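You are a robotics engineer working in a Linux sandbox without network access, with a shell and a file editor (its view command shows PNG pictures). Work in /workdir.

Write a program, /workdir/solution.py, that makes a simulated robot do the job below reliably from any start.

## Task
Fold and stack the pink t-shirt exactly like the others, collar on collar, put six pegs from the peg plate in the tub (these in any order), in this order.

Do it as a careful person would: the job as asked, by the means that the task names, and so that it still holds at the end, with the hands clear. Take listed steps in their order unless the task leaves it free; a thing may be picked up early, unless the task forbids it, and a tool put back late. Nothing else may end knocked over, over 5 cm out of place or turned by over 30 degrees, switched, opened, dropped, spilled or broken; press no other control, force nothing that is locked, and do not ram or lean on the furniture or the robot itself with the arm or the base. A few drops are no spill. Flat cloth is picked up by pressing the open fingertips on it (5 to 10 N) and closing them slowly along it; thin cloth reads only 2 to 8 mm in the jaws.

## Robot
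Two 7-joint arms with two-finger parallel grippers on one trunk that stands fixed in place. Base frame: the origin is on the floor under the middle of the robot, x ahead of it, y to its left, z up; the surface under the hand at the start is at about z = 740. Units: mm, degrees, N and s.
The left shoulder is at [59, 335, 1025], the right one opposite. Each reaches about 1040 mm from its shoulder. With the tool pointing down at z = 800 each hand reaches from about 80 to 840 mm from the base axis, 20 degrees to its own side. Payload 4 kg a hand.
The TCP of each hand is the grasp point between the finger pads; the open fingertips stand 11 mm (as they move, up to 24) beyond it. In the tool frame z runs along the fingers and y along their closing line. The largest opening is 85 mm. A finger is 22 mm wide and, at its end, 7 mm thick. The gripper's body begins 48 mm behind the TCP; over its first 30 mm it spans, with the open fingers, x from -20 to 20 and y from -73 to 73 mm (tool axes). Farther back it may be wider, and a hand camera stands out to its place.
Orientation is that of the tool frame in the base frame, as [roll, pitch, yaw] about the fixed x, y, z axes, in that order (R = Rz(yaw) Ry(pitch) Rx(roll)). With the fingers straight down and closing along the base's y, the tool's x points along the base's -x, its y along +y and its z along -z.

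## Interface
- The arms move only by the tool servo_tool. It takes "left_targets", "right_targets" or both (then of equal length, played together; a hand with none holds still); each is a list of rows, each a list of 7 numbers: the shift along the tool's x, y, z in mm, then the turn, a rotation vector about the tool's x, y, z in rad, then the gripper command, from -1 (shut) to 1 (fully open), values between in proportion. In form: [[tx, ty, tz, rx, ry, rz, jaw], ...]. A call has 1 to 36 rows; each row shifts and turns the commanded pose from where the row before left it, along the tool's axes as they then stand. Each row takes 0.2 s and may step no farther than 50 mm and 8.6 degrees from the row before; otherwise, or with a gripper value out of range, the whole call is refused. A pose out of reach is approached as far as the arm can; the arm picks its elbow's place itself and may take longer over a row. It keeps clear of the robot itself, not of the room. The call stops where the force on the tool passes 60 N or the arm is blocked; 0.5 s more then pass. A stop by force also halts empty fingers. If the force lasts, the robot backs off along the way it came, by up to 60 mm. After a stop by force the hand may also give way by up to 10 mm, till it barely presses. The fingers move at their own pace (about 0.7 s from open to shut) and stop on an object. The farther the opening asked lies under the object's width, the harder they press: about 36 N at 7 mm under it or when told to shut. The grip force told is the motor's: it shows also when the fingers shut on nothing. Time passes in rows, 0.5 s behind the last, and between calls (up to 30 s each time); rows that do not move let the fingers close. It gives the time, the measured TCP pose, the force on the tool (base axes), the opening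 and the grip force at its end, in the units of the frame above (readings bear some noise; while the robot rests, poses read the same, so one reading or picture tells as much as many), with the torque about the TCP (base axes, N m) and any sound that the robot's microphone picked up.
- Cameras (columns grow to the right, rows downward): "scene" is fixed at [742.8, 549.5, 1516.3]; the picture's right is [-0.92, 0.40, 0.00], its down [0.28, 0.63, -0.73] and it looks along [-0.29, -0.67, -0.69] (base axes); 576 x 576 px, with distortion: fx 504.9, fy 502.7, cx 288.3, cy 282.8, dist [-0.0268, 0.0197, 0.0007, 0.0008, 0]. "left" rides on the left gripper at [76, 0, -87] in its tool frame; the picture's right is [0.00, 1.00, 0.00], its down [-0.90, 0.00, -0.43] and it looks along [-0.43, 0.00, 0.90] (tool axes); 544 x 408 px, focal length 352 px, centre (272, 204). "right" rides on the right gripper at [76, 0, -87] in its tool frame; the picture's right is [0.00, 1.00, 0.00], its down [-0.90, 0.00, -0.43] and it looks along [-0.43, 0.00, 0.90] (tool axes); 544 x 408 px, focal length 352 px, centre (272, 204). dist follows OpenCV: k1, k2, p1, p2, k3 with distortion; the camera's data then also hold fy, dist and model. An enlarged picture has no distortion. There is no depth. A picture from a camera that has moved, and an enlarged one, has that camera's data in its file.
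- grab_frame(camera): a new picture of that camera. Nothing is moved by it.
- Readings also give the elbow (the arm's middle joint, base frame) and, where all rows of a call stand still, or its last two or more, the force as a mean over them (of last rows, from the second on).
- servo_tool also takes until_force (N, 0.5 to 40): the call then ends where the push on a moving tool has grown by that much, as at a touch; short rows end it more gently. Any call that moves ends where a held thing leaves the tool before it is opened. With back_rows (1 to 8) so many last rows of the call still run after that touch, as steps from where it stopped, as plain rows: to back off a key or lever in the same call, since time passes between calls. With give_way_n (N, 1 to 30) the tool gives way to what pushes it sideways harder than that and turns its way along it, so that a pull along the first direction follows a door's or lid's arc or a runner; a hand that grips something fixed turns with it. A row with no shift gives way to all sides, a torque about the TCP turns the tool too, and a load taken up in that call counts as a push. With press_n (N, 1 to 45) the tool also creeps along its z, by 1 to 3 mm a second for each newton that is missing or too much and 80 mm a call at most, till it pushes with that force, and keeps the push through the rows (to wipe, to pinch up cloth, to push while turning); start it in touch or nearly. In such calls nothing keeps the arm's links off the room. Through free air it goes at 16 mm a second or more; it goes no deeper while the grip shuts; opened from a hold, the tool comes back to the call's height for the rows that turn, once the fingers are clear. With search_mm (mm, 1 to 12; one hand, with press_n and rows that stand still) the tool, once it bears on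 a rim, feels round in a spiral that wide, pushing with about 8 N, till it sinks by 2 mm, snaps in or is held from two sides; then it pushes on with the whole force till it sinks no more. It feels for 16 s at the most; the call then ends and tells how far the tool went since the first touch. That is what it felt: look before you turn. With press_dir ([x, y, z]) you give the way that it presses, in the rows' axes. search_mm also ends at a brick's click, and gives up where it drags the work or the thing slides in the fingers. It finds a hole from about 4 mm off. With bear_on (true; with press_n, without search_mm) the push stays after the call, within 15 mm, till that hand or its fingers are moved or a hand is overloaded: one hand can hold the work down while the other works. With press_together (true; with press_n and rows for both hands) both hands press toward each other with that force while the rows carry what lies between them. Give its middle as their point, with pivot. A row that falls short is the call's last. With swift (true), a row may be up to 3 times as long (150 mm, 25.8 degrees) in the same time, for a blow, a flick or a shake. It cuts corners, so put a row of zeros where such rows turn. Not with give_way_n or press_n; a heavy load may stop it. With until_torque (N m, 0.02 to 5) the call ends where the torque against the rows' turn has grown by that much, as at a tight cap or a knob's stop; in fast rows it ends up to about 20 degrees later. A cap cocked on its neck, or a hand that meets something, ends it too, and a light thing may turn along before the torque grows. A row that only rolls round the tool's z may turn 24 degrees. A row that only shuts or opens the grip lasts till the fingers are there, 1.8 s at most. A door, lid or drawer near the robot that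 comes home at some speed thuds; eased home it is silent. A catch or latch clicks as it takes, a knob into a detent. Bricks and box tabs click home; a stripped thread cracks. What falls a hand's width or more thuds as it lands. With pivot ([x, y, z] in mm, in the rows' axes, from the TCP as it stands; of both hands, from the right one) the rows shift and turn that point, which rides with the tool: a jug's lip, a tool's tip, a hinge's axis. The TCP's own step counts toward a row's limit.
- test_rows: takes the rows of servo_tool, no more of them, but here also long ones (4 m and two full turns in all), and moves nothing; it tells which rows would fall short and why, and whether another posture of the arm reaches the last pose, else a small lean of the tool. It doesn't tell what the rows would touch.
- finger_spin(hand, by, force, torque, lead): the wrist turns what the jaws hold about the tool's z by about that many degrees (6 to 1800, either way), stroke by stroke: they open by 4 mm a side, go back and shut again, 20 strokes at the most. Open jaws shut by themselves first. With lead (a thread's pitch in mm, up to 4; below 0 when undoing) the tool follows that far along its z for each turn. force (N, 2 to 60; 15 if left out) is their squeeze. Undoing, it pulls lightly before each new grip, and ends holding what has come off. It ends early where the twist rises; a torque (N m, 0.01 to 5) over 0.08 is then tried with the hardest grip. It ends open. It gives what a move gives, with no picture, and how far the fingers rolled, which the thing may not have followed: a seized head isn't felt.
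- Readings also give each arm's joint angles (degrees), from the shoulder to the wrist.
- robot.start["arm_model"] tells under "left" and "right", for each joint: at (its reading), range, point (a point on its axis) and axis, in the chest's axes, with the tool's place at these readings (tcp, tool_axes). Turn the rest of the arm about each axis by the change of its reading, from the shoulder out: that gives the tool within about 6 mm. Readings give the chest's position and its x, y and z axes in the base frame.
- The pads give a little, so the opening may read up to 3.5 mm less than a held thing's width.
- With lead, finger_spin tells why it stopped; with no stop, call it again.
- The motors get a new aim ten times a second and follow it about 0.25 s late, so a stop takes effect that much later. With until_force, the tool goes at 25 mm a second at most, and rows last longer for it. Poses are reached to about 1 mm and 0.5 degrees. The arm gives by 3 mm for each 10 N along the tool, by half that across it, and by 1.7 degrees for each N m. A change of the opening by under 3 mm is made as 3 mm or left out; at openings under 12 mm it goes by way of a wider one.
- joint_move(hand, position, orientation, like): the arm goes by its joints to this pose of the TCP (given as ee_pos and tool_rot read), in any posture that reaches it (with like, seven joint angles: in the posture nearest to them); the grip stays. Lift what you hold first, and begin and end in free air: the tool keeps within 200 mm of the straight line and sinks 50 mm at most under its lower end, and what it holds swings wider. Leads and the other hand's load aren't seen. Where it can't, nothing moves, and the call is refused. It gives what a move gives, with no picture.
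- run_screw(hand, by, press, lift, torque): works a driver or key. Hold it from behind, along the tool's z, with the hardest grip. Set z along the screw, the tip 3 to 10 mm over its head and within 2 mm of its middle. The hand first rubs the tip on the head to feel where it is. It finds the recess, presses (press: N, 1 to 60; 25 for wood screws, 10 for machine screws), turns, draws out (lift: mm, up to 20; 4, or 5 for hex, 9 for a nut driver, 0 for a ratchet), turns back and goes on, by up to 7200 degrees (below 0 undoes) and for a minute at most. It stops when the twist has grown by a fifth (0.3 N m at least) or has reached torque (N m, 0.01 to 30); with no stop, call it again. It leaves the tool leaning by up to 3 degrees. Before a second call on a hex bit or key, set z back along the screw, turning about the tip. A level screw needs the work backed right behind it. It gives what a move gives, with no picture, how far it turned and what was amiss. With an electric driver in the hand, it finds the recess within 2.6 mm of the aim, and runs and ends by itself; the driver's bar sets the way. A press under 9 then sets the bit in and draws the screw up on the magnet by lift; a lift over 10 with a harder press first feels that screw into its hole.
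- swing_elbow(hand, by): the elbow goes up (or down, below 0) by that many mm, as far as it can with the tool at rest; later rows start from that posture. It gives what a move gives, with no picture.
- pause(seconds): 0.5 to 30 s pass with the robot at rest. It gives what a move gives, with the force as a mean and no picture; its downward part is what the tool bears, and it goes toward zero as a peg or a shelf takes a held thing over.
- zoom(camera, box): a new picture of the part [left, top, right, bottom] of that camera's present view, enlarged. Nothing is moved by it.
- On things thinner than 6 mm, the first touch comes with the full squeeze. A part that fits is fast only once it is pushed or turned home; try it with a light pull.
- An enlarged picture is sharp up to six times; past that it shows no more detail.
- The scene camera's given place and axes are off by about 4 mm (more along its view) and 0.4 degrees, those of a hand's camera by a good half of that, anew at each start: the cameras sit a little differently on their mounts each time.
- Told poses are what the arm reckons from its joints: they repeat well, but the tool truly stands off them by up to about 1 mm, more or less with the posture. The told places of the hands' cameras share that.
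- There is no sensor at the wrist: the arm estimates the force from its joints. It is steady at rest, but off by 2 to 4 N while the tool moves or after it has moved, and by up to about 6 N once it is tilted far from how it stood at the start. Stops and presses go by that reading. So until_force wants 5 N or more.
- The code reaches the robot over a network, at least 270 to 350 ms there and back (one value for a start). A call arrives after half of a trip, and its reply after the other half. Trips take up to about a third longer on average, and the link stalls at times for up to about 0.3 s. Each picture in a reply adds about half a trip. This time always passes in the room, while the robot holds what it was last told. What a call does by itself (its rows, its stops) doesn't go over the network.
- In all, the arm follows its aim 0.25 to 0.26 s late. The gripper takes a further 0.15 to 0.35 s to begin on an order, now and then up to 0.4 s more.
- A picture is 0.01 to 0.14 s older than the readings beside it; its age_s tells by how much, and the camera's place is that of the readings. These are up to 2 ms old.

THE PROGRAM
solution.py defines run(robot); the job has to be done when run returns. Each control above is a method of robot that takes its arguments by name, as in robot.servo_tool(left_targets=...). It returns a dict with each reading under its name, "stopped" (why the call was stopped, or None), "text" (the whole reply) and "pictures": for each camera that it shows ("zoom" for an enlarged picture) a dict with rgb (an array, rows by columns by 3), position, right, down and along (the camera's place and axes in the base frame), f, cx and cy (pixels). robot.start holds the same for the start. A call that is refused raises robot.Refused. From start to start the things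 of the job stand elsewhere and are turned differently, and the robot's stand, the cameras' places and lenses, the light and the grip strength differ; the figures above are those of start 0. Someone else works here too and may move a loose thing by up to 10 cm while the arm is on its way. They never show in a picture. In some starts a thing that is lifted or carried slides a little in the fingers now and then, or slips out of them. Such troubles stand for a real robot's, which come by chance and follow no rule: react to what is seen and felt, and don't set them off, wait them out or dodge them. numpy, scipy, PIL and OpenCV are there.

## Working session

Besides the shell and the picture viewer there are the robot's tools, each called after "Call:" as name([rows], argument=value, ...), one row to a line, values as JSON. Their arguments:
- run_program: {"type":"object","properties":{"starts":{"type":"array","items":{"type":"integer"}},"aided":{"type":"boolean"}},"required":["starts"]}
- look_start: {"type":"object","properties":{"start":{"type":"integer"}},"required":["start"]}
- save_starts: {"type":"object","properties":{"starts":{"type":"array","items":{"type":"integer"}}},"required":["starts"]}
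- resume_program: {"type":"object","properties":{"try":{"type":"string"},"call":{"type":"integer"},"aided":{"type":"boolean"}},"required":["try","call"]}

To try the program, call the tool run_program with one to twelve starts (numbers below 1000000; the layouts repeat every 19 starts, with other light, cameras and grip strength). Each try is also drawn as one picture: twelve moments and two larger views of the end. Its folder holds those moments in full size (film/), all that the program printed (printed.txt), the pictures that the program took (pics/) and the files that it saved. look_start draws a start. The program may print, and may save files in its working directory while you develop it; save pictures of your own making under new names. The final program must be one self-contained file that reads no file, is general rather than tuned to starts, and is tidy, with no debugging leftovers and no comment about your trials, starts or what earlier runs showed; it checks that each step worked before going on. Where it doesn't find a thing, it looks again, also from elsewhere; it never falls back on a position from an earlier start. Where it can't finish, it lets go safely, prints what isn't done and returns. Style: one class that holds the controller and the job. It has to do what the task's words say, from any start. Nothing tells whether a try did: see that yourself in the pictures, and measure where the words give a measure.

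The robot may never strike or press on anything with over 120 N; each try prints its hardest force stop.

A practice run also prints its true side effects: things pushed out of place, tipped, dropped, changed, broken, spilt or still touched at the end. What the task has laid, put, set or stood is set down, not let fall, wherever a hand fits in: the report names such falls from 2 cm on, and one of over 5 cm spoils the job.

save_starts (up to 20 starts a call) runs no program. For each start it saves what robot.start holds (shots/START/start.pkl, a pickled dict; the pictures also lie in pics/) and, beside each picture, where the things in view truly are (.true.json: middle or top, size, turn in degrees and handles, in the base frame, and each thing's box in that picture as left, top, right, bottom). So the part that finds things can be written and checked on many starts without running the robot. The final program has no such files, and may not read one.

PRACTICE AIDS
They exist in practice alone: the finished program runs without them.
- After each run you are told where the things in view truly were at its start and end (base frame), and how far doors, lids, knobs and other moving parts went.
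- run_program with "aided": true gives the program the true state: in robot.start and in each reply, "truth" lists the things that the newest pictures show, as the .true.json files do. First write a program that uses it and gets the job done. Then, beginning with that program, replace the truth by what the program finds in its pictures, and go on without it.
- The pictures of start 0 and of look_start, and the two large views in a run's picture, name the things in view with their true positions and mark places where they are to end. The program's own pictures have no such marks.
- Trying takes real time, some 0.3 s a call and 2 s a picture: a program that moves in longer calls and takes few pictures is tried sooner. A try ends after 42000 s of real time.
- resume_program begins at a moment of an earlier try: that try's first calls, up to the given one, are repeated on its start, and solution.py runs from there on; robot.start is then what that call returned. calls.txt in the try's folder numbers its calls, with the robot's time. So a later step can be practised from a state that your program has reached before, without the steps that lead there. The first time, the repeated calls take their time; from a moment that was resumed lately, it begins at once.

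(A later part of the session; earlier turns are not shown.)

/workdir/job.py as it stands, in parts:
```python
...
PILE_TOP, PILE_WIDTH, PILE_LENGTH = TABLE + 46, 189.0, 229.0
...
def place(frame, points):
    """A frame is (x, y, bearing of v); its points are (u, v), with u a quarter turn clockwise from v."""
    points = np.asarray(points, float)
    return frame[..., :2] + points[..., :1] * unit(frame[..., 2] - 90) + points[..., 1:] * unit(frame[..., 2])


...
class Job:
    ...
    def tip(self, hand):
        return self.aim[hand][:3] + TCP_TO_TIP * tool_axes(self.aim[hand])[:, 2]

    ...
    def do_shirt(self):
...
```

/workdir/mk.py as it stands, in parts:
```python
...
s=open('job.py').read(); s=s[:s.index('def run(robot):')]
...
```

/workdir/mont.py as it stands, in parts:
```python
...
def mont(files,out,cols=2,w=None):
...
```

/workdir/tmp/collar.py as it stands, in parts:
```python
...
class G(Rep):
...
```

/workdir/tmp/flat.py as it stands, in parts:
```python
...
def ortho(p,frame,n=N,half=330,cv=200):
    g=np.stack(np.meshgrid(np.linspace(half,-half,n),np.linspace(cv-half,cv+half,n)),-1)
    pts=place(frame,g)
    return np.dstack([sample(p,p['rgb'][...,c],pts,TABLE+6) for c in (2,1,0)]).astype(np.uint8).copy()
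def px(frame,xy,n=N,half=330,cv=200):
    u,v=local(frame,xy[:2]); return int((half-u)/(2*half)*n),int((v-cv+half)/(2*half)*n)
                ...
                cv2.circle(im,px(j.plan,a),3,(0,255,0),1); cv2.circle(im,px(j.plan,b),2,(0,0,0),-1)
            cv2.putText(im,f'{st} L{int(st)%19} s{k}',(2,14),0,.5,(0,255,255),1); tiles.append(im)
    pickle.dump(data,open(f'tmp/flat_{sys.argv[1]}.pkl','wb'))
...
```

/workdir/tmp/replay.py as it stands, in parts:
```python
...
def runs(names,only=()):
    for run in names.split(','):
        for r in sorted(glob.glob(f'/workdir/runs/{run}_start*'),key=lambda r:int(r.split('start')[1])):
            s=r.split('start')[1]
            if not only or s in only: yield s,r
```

```bash
cd /workdir
N=320 python3 tmp/fin2.py 047; python3 tmp/collar.py 047; ls runs/047_start1018/pics/*.png | sed 's/.*\///' | tr '\n' ' '; echo;  ls runs/047_start1041/pics/*.png | sed 's/.*\///' | tr '\n' ' '; cat mont.py
```

```text
401 165_right beyond sides [12. -6.] fold/collar [21.  2.] size [195. 251.] turn 1 tray off [ 5.  1. -1.] pile in tray [ 5. -7.] [ 5. -7.]
406 166_right beyond sides [-1. -8.] fold/collar [16. -6.] size [181. 239.] turn -7 tray off [ 6.  1. -0.] pile in tray [ 5. -8.] [ 4. -6.]
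429 216_right beyond sides [12. 16.] fold/collar [ 6. 14.] size [216. 250.] turn 3 tray off [ 2. -0.  0.] pile in tray [ 6. -7.] [ 3. -7.]
1000 168_right beyond sides [2. 0.] fold/collar [ 1. 14.] size [191. 244.] turn -1 tray off [-1. -3. -0.] pile in tray [ 5. -6.] [ 3. -5.]
1009 166_right beyond sides [-12.   0.] fold/collar [ 4. 15.] size [177. 248.] turn -3 tray off [-0.  1. -1.] pile in tray [ 5. -6.] [ 4. -6.]
1015 166_right beyond sides [ 6. -9.] fold/collar [11.  6.] size [186. 246.] turn 7 tray off [ 2. -6. -0.] pile in tray [ 6. -2.] [ 5. -3.]
1018 339_right beyond sides [-12.  38.] fold/collar [56. -4.] size [216. 281.] turn 29 tray off [-23.  78.  33.] pile in tray [ 5. -5.] [  7. -10.]
1026 208_right beyond sides [ 9. -8.] fold/collar [ 3. 17.] size [191. 248.] turn -2 tray off [ 0.  6. -0.] pile in tray [ 5. -6.] [  8. -13.]
1041 164_right beyond sides [ 8. -2.] fold/collar [9. 5.] size [195. 243.] turn -1 tray off [ 3. -3. -0.] pile in tray [ 4. -7.] [ 4. -6.]
1051 243_right beyond sides [16. -4.] fold/collar [ 0. 10.] size [201. 239.] turn -2 tray off [-2.  9. -3.] pile in tray [ 4. -6.] [ 3. -4.]
1054 173_right beyond sides [  9. -10.] fold/collar [ 5. 16.] size [189. 250.] turn 3 tray off [-0.  8. -1.] pile in tray [ 5. -5.] [ 4. -6.]
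1071 168_right beyond sides [ 7. -5.] fold/collar [-1.  8.] size [191. 236.] turn 2 tray off [-1. -3.  0.] pile in tray [ 4. -7.] [ 7. -5.]
047_401 packet-frame 0.0 shoulder mid 1 fold mid -5 fold skew -2.6 neck in packet -2 neck on pile (np.float64(-14.0), np.int64(68))
047_406 packet-frame -1.7 shoulder mid -7 fold mid -8 fold skew -4.1 neck in packet 9 neck on pile (np.float64(-0.0), np.int64(75))
047_429 packet-frame -7.8 shoulder mid 5 fold mid 16 fold skew 5.6 neck in packet 9 neck on pile (np.float64(-27.0), np.int64(61))
047_1000 packet-frame 2.6 shoulder mid -3 fold mid -10 fold skew -2.1 neck in packet 0 neck on pile (np.float64(2.0), np.int64(56))
047_1009 packet-frame -1.5 shoulder mid -4 fold mid -2 fold skew 1.3 neck in packet 6 neck on pile (np.float64(17.0), np.int64(54))
047_1015 packet-frame -0.1 shoulder mid -6 fold mid -2 fold skew -4.3 neck in packet 4 neck on pile (np.float64(-27.0), np.int64(64))
1018 the tray would not move
047_1026 packet-frame 5.0 shoulder mid 12 fold mid 4 fold skew -4.8 neck in packet -21 neck on pile (np.float64(-25.0), np.int64(54))
047_1041 packet-frame -0.1 shoulder mid 1 fold mid 1 fold skew -1.8 neck in packet -1 neck on pile (np.float64(3.0), np.int64(64))
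047_1051 packet-frame 6.5 shoulder mid 25 fold mid -3 fold skew -8.1 neck in packet -37 neck on pile (np.float64(-36.0), np.int64(59))
047_1054 packet-frame 1.2 shoulder mid 8 fold mid 4 fold skew -4.6 neck in packet -8 neck on pile (np.float64(-27.0), np.int64(58))
047_1071 packet-frame 1.9 shoulder mid -8 fold mid -10 fold skew -2.8 neck in packet 4 neck on pile (np.float64(-2.0), np.int64(55))
000_left.png 000_right.png 000_scene.png 005_left.png 006_right.png 009_right.png 015_right.png 018_right.png 022_right.png 026_right.png 030_right.png 041_right.png 057_right.png 071_right.png 072_right.png 085_right.png 100_right.png 101_right.png 114_right.png 126_right.png 127_right.png 137_right.png 146_right.png 156_right.png 167_right.png 176_right.png 179_right.png 190_right.png 202_right.png 214_right.png 225_right.png 228_right.png 244_right.png 247_right.png 258_right.png 261_right.png 272_right.png 275_right.png 287_right.png 290_right.png 303_right.png 306_right.png 320_right.png 323_right.png 336_right.png 339_right.png 
000_left.png 000_right.png 000_scene.png 005_left.png 006_right.png 011_right.png 017_right.png 020_right.png 026_left.png 038_right.png 052_right.png 066_right.png 067_right.png 079_right.png 089_right.png 099_right.png 110_right.png 120_right.png 123_right.png 136_right.png 139_right.png 151_right.png 164_right.png 168_left.png 171_left.png 174_left.png 180_left.png 186_left.png 192_left.png 198_left.png 204_left.png 209_left.png 216_left.png 218_left.png 220_left.png 222_left.png 224_left.png 226_left.png import sys,cv2,numpy as np,glob,os
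def mont(files,out,cols=2,w=None):
    ims=[cv2.imread(f) for f in files]
    if w: ims=[cv2.resize(i,(w,int(i.shape[0]*w/i.shape[1])),interpolation=cv2.INTER_AREA) for i in ims]
    for f,i in zip(files,ims): cv2.putText(i,os.path.basename(f)[:-4],(4,16),0,.5,(0,255,255),1)
    W=max(i.shape[1] for i in ims); rows=[]
    for k in range(0,len(ims),cols):
        H=max(i.shape[0] for i in ims[k:k+cols]); r=np.zeros((H,W*cols,3),np.uint8)
        for j,i in enumerate(ims[k:k+cols]): r[:i.shape[0],j*W:j*W+i.shape[1]]=i
        rows.append(r)
    cv2.imwrite(out,np.vstack(rows))
if __name__=='__main__':
    run=sys.argv[1]
    run=sorted(glob.glob('runs/*'))[-1] if run=='last' else glob.glob(f'runs/{run}*')[0]
    fs=[f for n in sys.argv[4:] for f in sorted(glob.glob(f'{run}/{n}.png'))]
    mont(fs,'tmp/v.png',int(sys.argv[2]),int(sys.argv[3])); print(run,len(fs))
```

View /workdir/tmp/v.png

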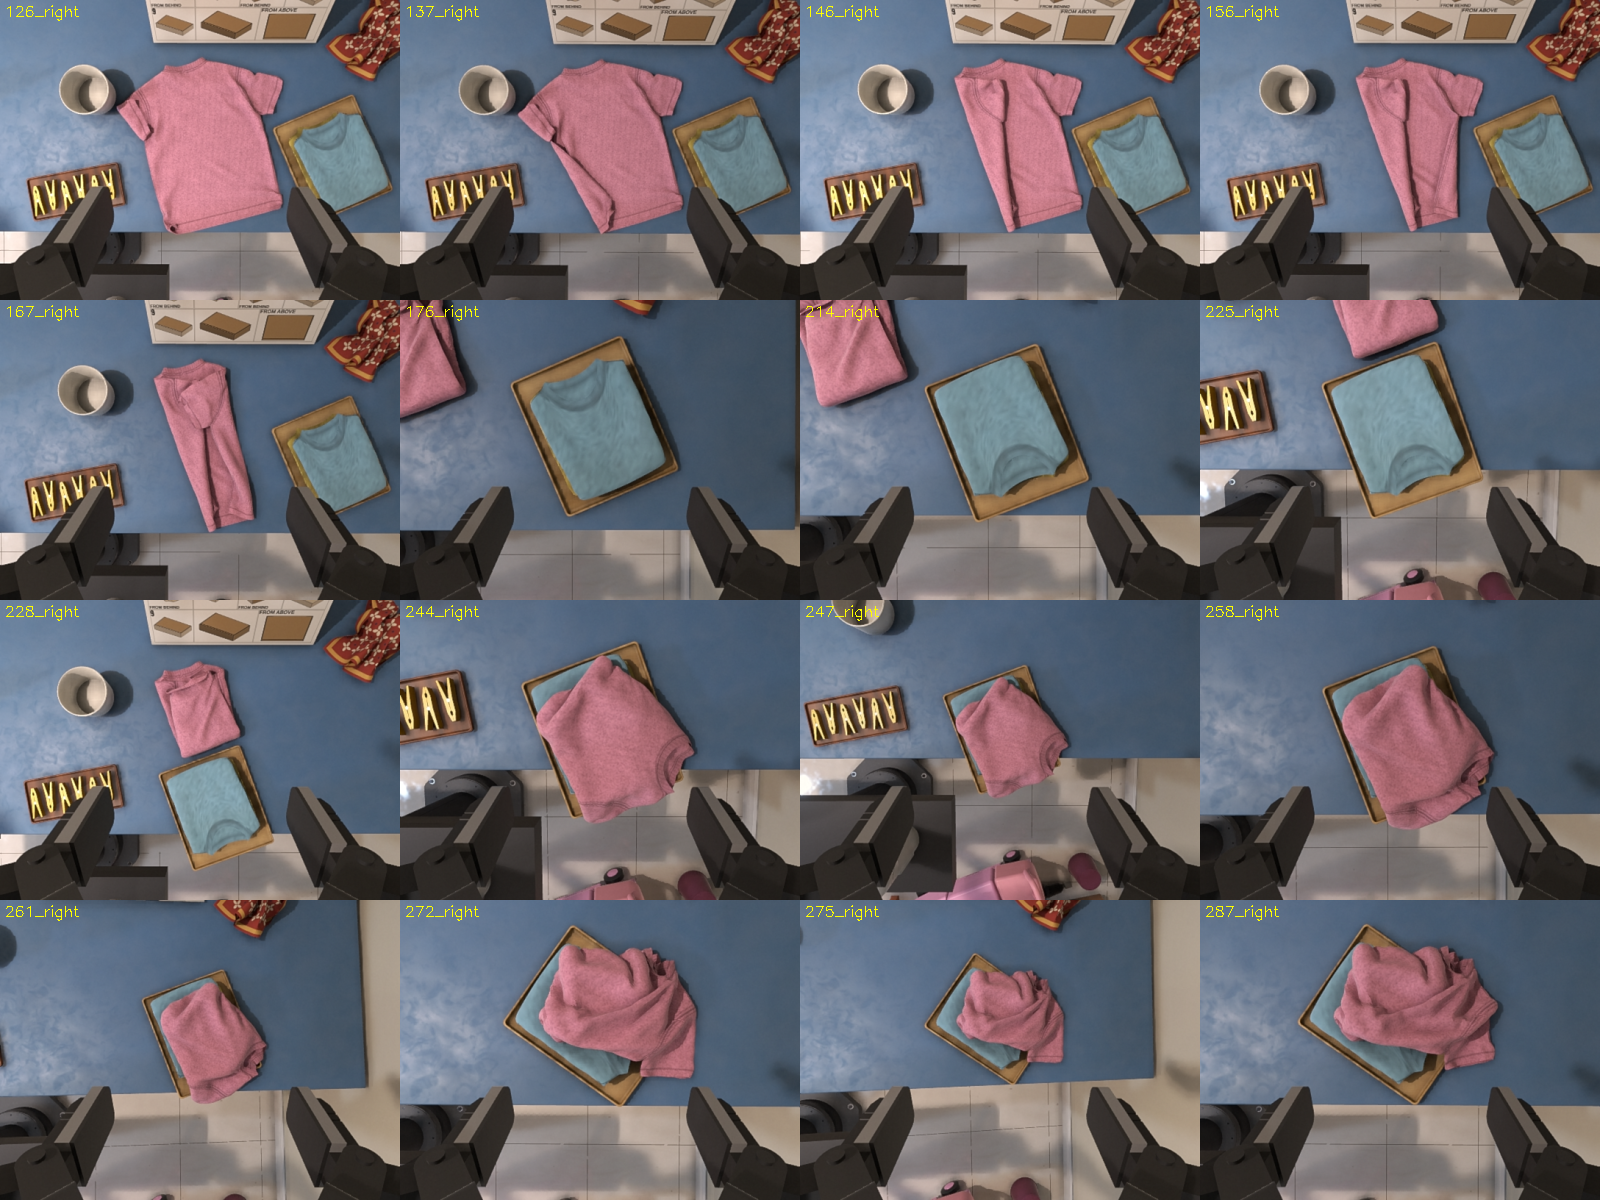

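View /workdir/runs/047_start1018/film.png

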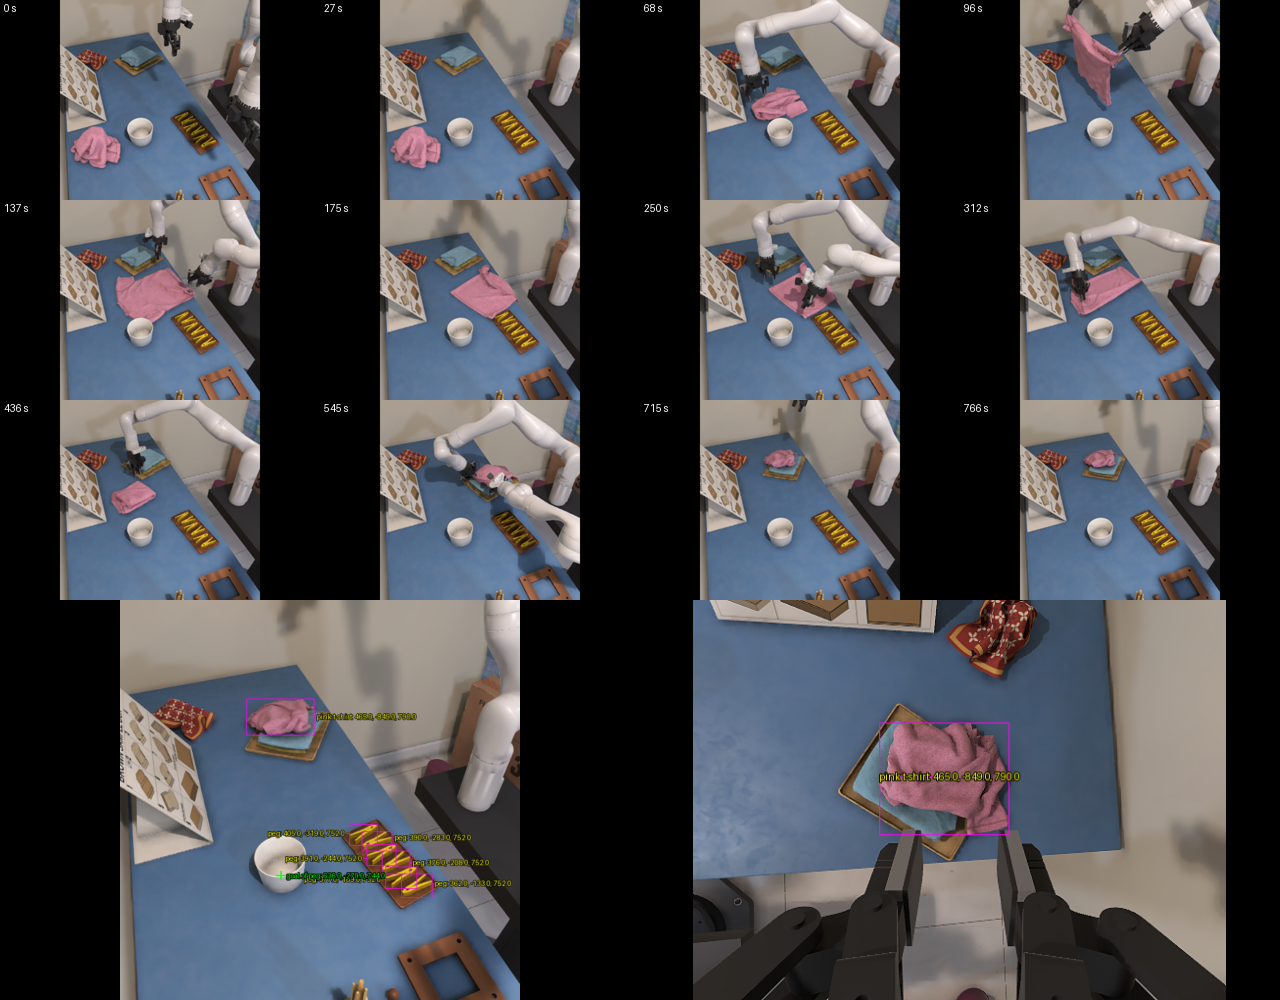

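```bash
cd /workdir && python3 - <<'EOF'
from mont import mont
r='runs/047_start1018/pics/'
mont([r+f'{k}_right.png' for k in ('126','137','146','156','167','176','214','225','228','244','247','258','261','272','275','287')],'tmp/v.png',4,400)
EOF
cat tmp/collar.py; sed -n 225,262p runs/047_start1018/calls.txt | tr '\n' ';'
```

```text
import sys; sys.path.insert(0,'/workdir'); sys.path.insert(0,'/workdir/tmp')
from flat import *
import re
def neck(p,pile,z=804):
    """u of the neckline arc's middle in the pile frame, and v of its bottom"""
    fr=np.r_[place(pile,(0,PILE_LENGTH/2)),pile[2]+180]
    u,v=np.meshgrid(np.arange(-44,45,2.0),np.arange(20,110.)); shade=np.log(p['rgb'][...,1]+4.)
    sh=np.arange(-50,51,1.); arcs=np.array([sample(p,shade,place(fr,np.dstack([u+s,v-.0125*u**2])),z) for s in sh])
    val=np.minimum(ndimage.gaussian_filter(arcs,(0,2.5,2),order=(0,2,0),mode='nearest'),.008).mean(2)
    i,k=np.unravel_index(np.argmax(val[:,15:75]),val[:,15:75].shape); return -sh[i],35+k
class G(Rep):
    def picture(s,hand):
        if sys._getframe(1).f_code.co_name=='flatten' and s.old: return s.lastpic
        s.lastpic=Rep.picture(s,hand); return s.lastpic
    def see_packet(s):
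        s.pk=Rep.see_packet(s); s.pring=s.ring; return s.pk
    def check_stack(s): raise Stop
def report(st,frame,packet,ring,p,pile):
    o=local(frame,ring); sh=o[o[:,1]<110,0]; fo=o[o[:,1]>o[:,1].max()-60,0]
    fl=[o[np.abs(o[:,0]-(fo.max()+fo.min())/2-u)<8,1].max() for u in(-55,55)]
    print(st,'packet-frame %.1f'%wrap(packet[2]-frame[2]),'shoulder mid %.0f fold mid %.0f'%((sh.max()+sh.min())/2,(fo.max()+fo.min())/2),'fold skew %.1f'%np.degrees((fl[0]-fl[1])/110),'neck in packet %.0f'%local(packet,frame[:2])[0],'neck on pile',neck(p,pile))
if __name__=='__main__':
  for run in sys.argv[1:]:
    for st,r in runs(run):
        if os.path.exists(r+'/log.txt'):
            fs=sorted(glob.glob(r+'/p*stack.pkl'))
            if not fs: continue
            D=[pickle.load(open(f,'rb')) for f in fs]
            pk=[d for d in D if 'see_packet' in d['stage']]; ss=[d for d in D if 'see_stack' in d['stage']]
            L=[l for l in open(r+'/log.txt') if l.startswith('> stacked')]
            if not(pk and ss and L): continue
            P=lambda d:{k:(np.array(v) if isinstance(v,list) else v) for k,v in d['pic'].items()}
            ring=find_pink(P(pk[-1]),TABLE+6); fr=pk[-1]['frame']; c,_,_,al=box(ring)
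            pile=np.array(re.findall(r'-?[\d.]+',L[0])[:3],float)
            report(run+'_'+st,fr,np.r_[c,fr[2]+wrap(al-fr[2],90)],ring,P(ss[-1]),pile); continue
        j=G(r); j.old=run<'040'
        try: j.do_shirt()
        except Stop: 
            if hasattr(j,'pk'): report(run+'_'+st,j.frame,j.pk[0],j.pring,j.lastpic,j.pile)
        except Mishap as e: print(st,e)
225 610.2 s servo_tool;226 610.6 s grab_frame;227 612.2 s servo_tool;228 613.9 s servo_tool;229 614.2 s grab_frame;230 616.1 s servo_tool;231 622.2 s servo_tool;232 623.9 s joint_move;233 625.8 s servo_tool;234 627.5 s servo_tool;235 629.6 s servo_tool;236 631.9 s servo_tool;237 634.9 s servo_tool;238 636.2 s servo_tool;239 641.8 s servo_tool;240 642.2 s grab_frame;241 643.8 s servo_tool;242 645.6 s servo_tool;243 645.9 s grab_frame;244 647.7 s servo_tool;245 653.2 s servo_tool;246 655.9 s servo_tool;247 658.2 s servo_tool;248 660.0 s servo_tool;249 661.7 s servo_tool;250 665.8 s servo_tool;251 669.0 s servo_tool;252 670.1 s servo_tool;253 676.1 s servo_tool;254 680.3 s joint_move;255 680.7 s grab_frame;256 682.4 s servo_tool;257 684.1 s servo_tool;258 684.4 s grab_frame;259 686.3 s servo_tool;260 691.8 s servo_tool;261 694.3 s servo_tool;262 696.0 s servo_tool;
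```

View /workdir/tmp/v.png

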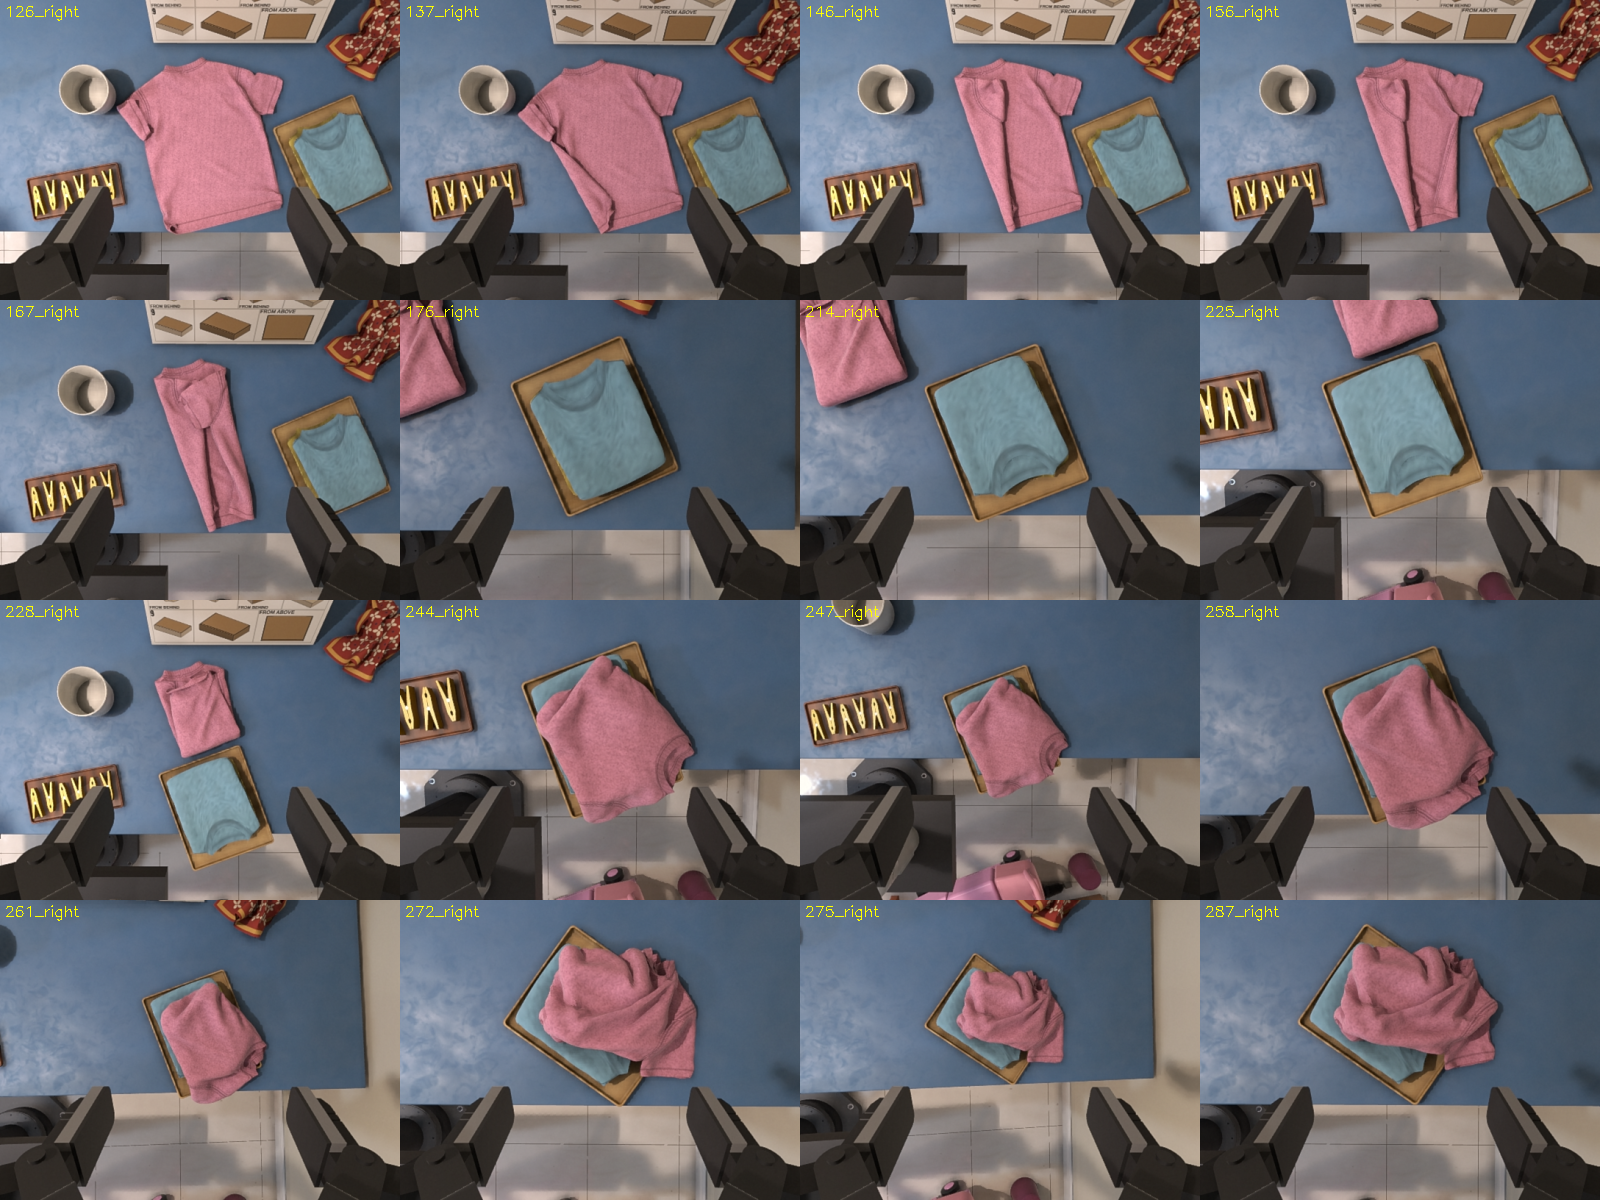

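```bash
cd /workdir && cat mk.py; cat devjob.py | head -120; cat tmp/slips.py | head -70; sed -n 186,212p runs/047_start1018/calls.txt | tr '\n' ';'; ls runs/047_start1018/film
cat > tmp/seq.py <<'EOF'
# ortho views of the folding steps of final runs
import sys; sys.path.insert(0,'/workdir'); sys.path.insert(0,'/workdir/tmp')
from collar import *
class H(G):
    def __init__(s,r): G.__init__(s,r); s.seq=[]; s.on=False
    def fold(s): s.on=True; s.seq=[[s.lastpic,s.frame.copy(),[]]]; G.fold(s)
    def track(s,still): G.track(s,still); s.seq.append([s.lastpic,s.frame.copy(),[]])
    def see_packet(s):
        r=G.see_packet(s)
        if s.on: s.seq.append([s.lastpic,s.frame.copy(),[]]); s.on=False
        return r
    def pinch(s,grips,**k):
        G.pinch(s,grips,**k)
        if s.on: s.seq[-1][2]+=[(g[0],s.tip(h),s.aim[h].copy()) for h,g in grips.items()]
    def check_stack(s): s.seq.append([s.lastpic,np.r_[place(s.pile,(0,PILE_LENGTH/2)),s.pile[2]+180],[]]); raise Stop
if __name__=='__main__':
  rows=[]; n=int(os.environ.get('N',250))
  for st,r in runs(sys.argv[1],sys.argv[2:]):
    j=H(r); j.old=sys.argv[1]<'040'
    try: j.do_shirt()
    except (Stop,Mishap): pass
    T=[]
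    for k,(p,fr,pin) in enumerate(j.seq):
        im=ortho(p,fr,n=n,half=270,cv=200)
        for u in (-88,0,88): cv2.line(im,px(fr,place(fr,(u,-20)),n,270),px(fr,place(fr,(u,440)),n,270),(0,160,0),1)
        for a,b,pose in pin:
            cv2.circle(im,px(fr,a,n,270),3,(0,255,0),1); cv2.circle(im,px(fr,b,n,270),2,(0,0,0),-1); cv2.putText(im,'%d %d %d'%tuple(pose[3:6]),(2,n-6),0,.45,(0,255,255),1)
        cv2.putText(im,f'{st} L{int(st)%19}',(2,14),0,.5,(0,255,255),1); T.append(im)
    rows.append(T)
  w=max(map(len,rows)); cv2.imwrite('tmp/v.png',np.vstack([np.hstack(T+[T[0]*0]*(w-len(T))) for T in rows]))
EOF
python3 tmp/seq.py 047 429 1015 1026 1051 1054
```

```text
"""mk.py 'lambda start: {...}' : job.py + inlined logger -> self-contained solution.py"""
import sys,os
os.system('sh build.sh')
s=open('job.py').read(); s=s[:s.index('def run(robot):')]
s+='''
import os,time,pickle,traceback,sys
class Spy:
    def __init__(s,robot,d): s.r=robot; s.d=d; s.Refused=robot.Refused; s.start=robot.start
    def __getattr__(s,n):
        def call(**k):
            try: r=getattr(s.r,n)(**k)
            except s.Refused as e: s.d.log('REFUSED',n,str(e)[:200]); raise
            s.d.after(n,k,r); return r
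        return call
def stage():
    f=sys._getframe(); names=[]
    while f:
        if f.f_code.co_qualname.startswith('Job.'): names.append(f.f_code.co_name)
        f=f.f_back
    return [n for n in names[::-1] if n not in('run','do_shirt','move','picture','view_patch','view','retry','<lambda>','flatten','fold_sides','<listcomp>','<dictcomp>')]
'''
d=open('devjob.py').read(); d=d[d.index('class Dev(Job):'):d.index('    def peek(s')]
d=d.replace("s.start=int(re.search(r'start(\\d+)',os.getcwd()).group(1))","s.start=int((re.search(r'start(\\d+)',os.getcwd()) or [0,0])[1])")
s+=d+'''    def peek(s,X,half=170):
        p=s.raw.start['pictures']['scene']; e=np.array(X,float)-p['position']; c=np.array([e@p['right'],e@p['down']])/(e@p['along'])*p['f']+[p['cx'],p['cy']]; r=half*p['f']/norm(e)
        c=np.clip(c,r,575-r); s.robot.zoom(camera='scene',box=[int(v) for v in (c[0]-r,c[1]-r,c[0]+r,c[1]+r)])
def run(robot):
    d=Dev(robot); K=(%s)(d.start); globals().update(K); print(K,file=d.f)
    try:
        d.run()
        if d.pile is not None: d.peek(np.r_[d.pile[:2],PILE_TOP],200)
    except Exception: print(traceback.format_exc(),file=d.f,flush=True); print('EXC')
'''%(sys.argv[1] if sys.argv[1:] else 'lambda s:{}')
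open('solution.py','w').write(s); compile(s,'s','exec')
import os,re,time,pickle,traceback,sys,numpy as np,cv2
from job import *
import job
class Spy:
    def __init__(s,robot,d): s.r=robot; s.d=d; s.Refused=robot.Refused; s.start=robot.start
    def __getattr__(s,n):
        def call(**k):
            try: r=getattr(s.r,n)(**k)
            except s.Refused as e: s.d.log('REFUSED',n,str(e)[:200]); raise
            s.d.after(n,k,r); return r
        return call
def stage():
    f=sys._getframe(); names=[]
    while f:
        if f.f_code.co_filename.endswith('job.py') and 'devjob' not in f.f_code.co_filename: names.append(f.f_code.co_name)
        f=f.f_back
    return [n for n in names[::-1] if n not in('run','do_shirt','move','picture','view_patch','view','retry','<lambda>','flatten','fold_sides','<listcomp>','<dictcomp>')]
class Dev(Job):
    def __init__(s,robot,K=None):
        s.t0=time.time(); s.f=open('log.txt','a'); s.start=int(re.search(r'start(\d+)',os.getcwd()).group(1)); s.np=0; s.nc=0; s.truth={}; s.raw=robot
        Job.__init__(s,Spy(robot,s))
    def log(s,*a):
        def fm(x):
            if isinstance(x,dict): return '{'+' '.join(k[0]+fm(v) for k,v in x.items())+'}'
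            if isinstance(x,(list,tuple,np.ndarray)): return '['+' '.join(map(fm,x))+']'
            if isinstance(x,(float,np.floating)): return f'{x:.2f}' if abs(x)<1.5 else f'{x:.0f}'
            return str(x)
        print('>',*map(fm,a),file=s.f,flush=True)
    def after(s,n,k,l):
        s.nc+=1; st=stage(); i=lambda v:' '.join(str(int(round(x))) for x in v)
        for t in l.get('truth') or []: s.truth[t['name']]=t
        if n in('grab_frame','zoom'):
            p=next(iter(l['pictures'].values())); name=f'p{s.np:02d}_{st[0] if st else "dev"}'; s.np+=1
            pickle.dump({'pic':p,'truth':l.get('truth'),'plan':s.plan,'pile':s.pile,'frame':s.frame,'stage':st},open(name+'.pkl','wb'))
            t=s.truth.get('pink t-shirt'); print(f'{s.nc:3d} PIC',name,('C '+', '.join(i(c) for c in t['own_corners']+[t['neck'],t['centre']])+f" top{t['top_z']:.0f} open{t['lies_open']}") if t and 'peg' not in name else '',file=s.f,flush=True); return
        msg=[(l['stopped'] or '')[:100]]+[k[:12]+':'+str(v)[:140] for k,v in l.items() if 'out of reach' in k or 'sound' in k]
        hs=[h for h in HANDS if h+'_targets' in k or k.get('hand')==h] or HANDS
        print(f"{s.nc:3d} {time.time()-s.t0:4.0f} t{l['time_s']:5.1f} {n[:2]} {'.'.join(x[:9] for x in st):20}",*(f"|{h[0]} {i(l[h+'_ee_pos'])} F {i(l[h+'_contact_force'])} o{l[h+'_opening']:.1f} J {i(l[h+'_joint angles'][::2])}" for h in hs),*msg,file=s.f,flush=True)
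    def release(s):
        print('RELEASE',traceback.format_exc()[-700:],file=s.f,flush=True); Job.release(s)
    def peek(s,X,half=170):
        from vis import project
        p=s.raw.start['pictures'].get('scene') or s.raw.grab_frame(camera='scene')['pictures']['scene']; c=project(p,np.array(X,float)); r=half*p['f']/norm(np.array(X)-p['position'])
        if np.isfinite(c).all():
            c=np.clip(c,r,575-r); s.robot.zoom(camera='scene',box=[int(v) for v in (c[0]-r,c[1]-r,c[0]+r,c[1]+r)])
    def peek_hang(s):
        t=(s.tip('left')+s.tip('right'))/2; s.peek(t-(0,0,100),220)
def guard(fn,K=lambda start:{},cls=Dev):
    def run(robot):
        d=cls(robot); job.__dict__.update(K(d.start)); d.log('K',{})
        print(K(d.start),file=d.f)
        try: fn(d)
        except Exception: print(traceback.format_exc(),file=d.f,flush=True); print('EXC')
    return run
def restore(d,folder):
    """dev only: rebuild what the survey of an earlier try found"""
    import glob
    D=[pickle.load(open(f,'rb')) for f in sorted(glob.glob(f'/workdir/runs/{folder}/p*survey.pkl'))]
    for x in D: d.chart(x['pic'])
    L=pickle.load(open(sorted(glob.glob(f'/workdir/runs/{folder}/p*see_shirt.pkl'))[0],'rb'))
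    d.plan,d.pile=L['plan'],L['pile']; d.folder=d.best_hand(*(d.spot(u,v) for u in(-150,150) for v in(100,400)))
def restore_at(d,folder,name):
    restore(d,folder); L=pickle.load(open(f'/workdir/runs/{folder}/{name}.pkl','rb')); d.pile,d.frame=L['pile'],L['frame']; return L
def restore_pics(d,folder,survey,flat,pile):
    """dev only: rebuild the state of a run of the final file from its pics (numbers)"""
    import glob
    from vis import loadpic
    def L(n):
        p=loadpic(glob.glob(f'/workdir/runs/{folder}/pics/{n:03d}_*.json')[0][:-5]); return {k:(np.array(v) if isinstance(v,list) else v) for k,v in p.items()}
    for n in survey: d.chart(L(n))
    d.plan_spread(); d.frame=fit_shirt(find_pink(L(flat),TABLE+6))[0]
    d.pile=find_pile(L(pile))[0]; d.tray=find_tray(L(pile),d.pile); return L
import sys; sys.path.insert(0,'/workdir')
from devjob import *
V={401:('sleeve','right'),409:('hem','right'),429:('hem','left'),402:('hem','left'),448:('sleeve','left'),413:('hem','right'),
   406:('half','left'),412:('half','right'),407:('transfer','left'),411:('transfer','right'),408:('tray',1),414:('tray',2)}
class Done(Exception): pass
class Slip(Dev):
    way=None; n=0; used=False; legs=0
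    def drop(s,h):
        s.log('INJECT',h); o=shifted(s.aim[h],opening=30); c=shifted(o,opening=0); s.used=True
        Dev.move(s,{h:[o]*6+[c]*3})
    def lay_with_both(s,turns,way,*a):
        s.way='hem' if way is HEM_LAY else 'sleeve'; s.n=0
        try: Dev.lay_with_both(s,turns,way,*a)
        finally: s.way=None
    def move(s,routes,step=48.,resumes=8,**o):
        kind,h=V.get(s.start,('','')); caller=sys._getframe(1).f_code.co_name
        part=lambda a,b:{k:r[a:b] for k,r in routes.items()}
        if s.used: pass
        elif s.way and resumes==8:
            s.n+=1
            if kind==s.way and s.n==2:
                r=Dev.move(s,routes,step,resumes,**o); s.drop(h); return r
        elif kind=='half' and caller=='fold_in_half':
            Dev.move(s,part(0,3 if h=='left' else 2),step); s.drop(h); routes=part(3 if h=='left' else 2,None)
        elif kind=='transfer' and caller=='transfer':
            Dev.move(s,routes,step); s.drop(h); return True
        elif kind=='tray' and caller=='slide_tray' and resumes==0:
            if hasattr(s,'laid')==(h==2):
                n=len(next(iter(routes.values())))
                if n>8:
                    Dev.move(s,part(0,n//2),step,0); s.used=True; s.log('INJECT tray',n); raise Mishap('cut')
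        return Dev.move(s,routes,step,resumes,**o)
    def leave_stack(s):
        s.laid=True; Dev.leave_stack(s)
    def fold(s):
        if V.get(s.start,'  ')[0] in('sleeve','hem'): raise Done
        Dev.fold(s)
def go(d):
    try: d.do_shirt()
    except Done: pass
    except Mishap: d.release(); raise
    d.log('DONE')
run=guard(go,cls=Slip)
186 509.3 s grab_frame;187 515.3 s servo_tool;188 519.5 s servo_tool;189 528.7 s servo_tool;190 531.4 s servo_tool;191 535.0 s servo_tool;192 536.9 s servo_tool;193 538.1 s servo_tool;194 540.8 s servo_tool;195 545.4 s servo_tool;196 547.7 s servo_tool;197 549.0 s servo_tool;198 553.3 s servo_tool;199 558.7 s joint_move;200 559.1 s grab_frame;201 560.8 s servo_tool;202 562.5 s servo_tool;203 562.8 s grab_frame;204 564.6 s servo_tool;205 567.8 s servo_tool;206 569.5 s servo_tool;207 571.2 s servo_tool;208 572.9 s servo_tool;209 576.6 s servo_tool;210 578.6 s servo_tool;211 579.9 s servo_tool;212 583.1 s servo_tool;00_0s.png
01_27s.png
02_68s.png
03_96s.png
04_137s.png
05_175s.png
06_250s.png
07_312s.png
08_436s.png
09_545s.png
10_715s.png
11_766s.png
```

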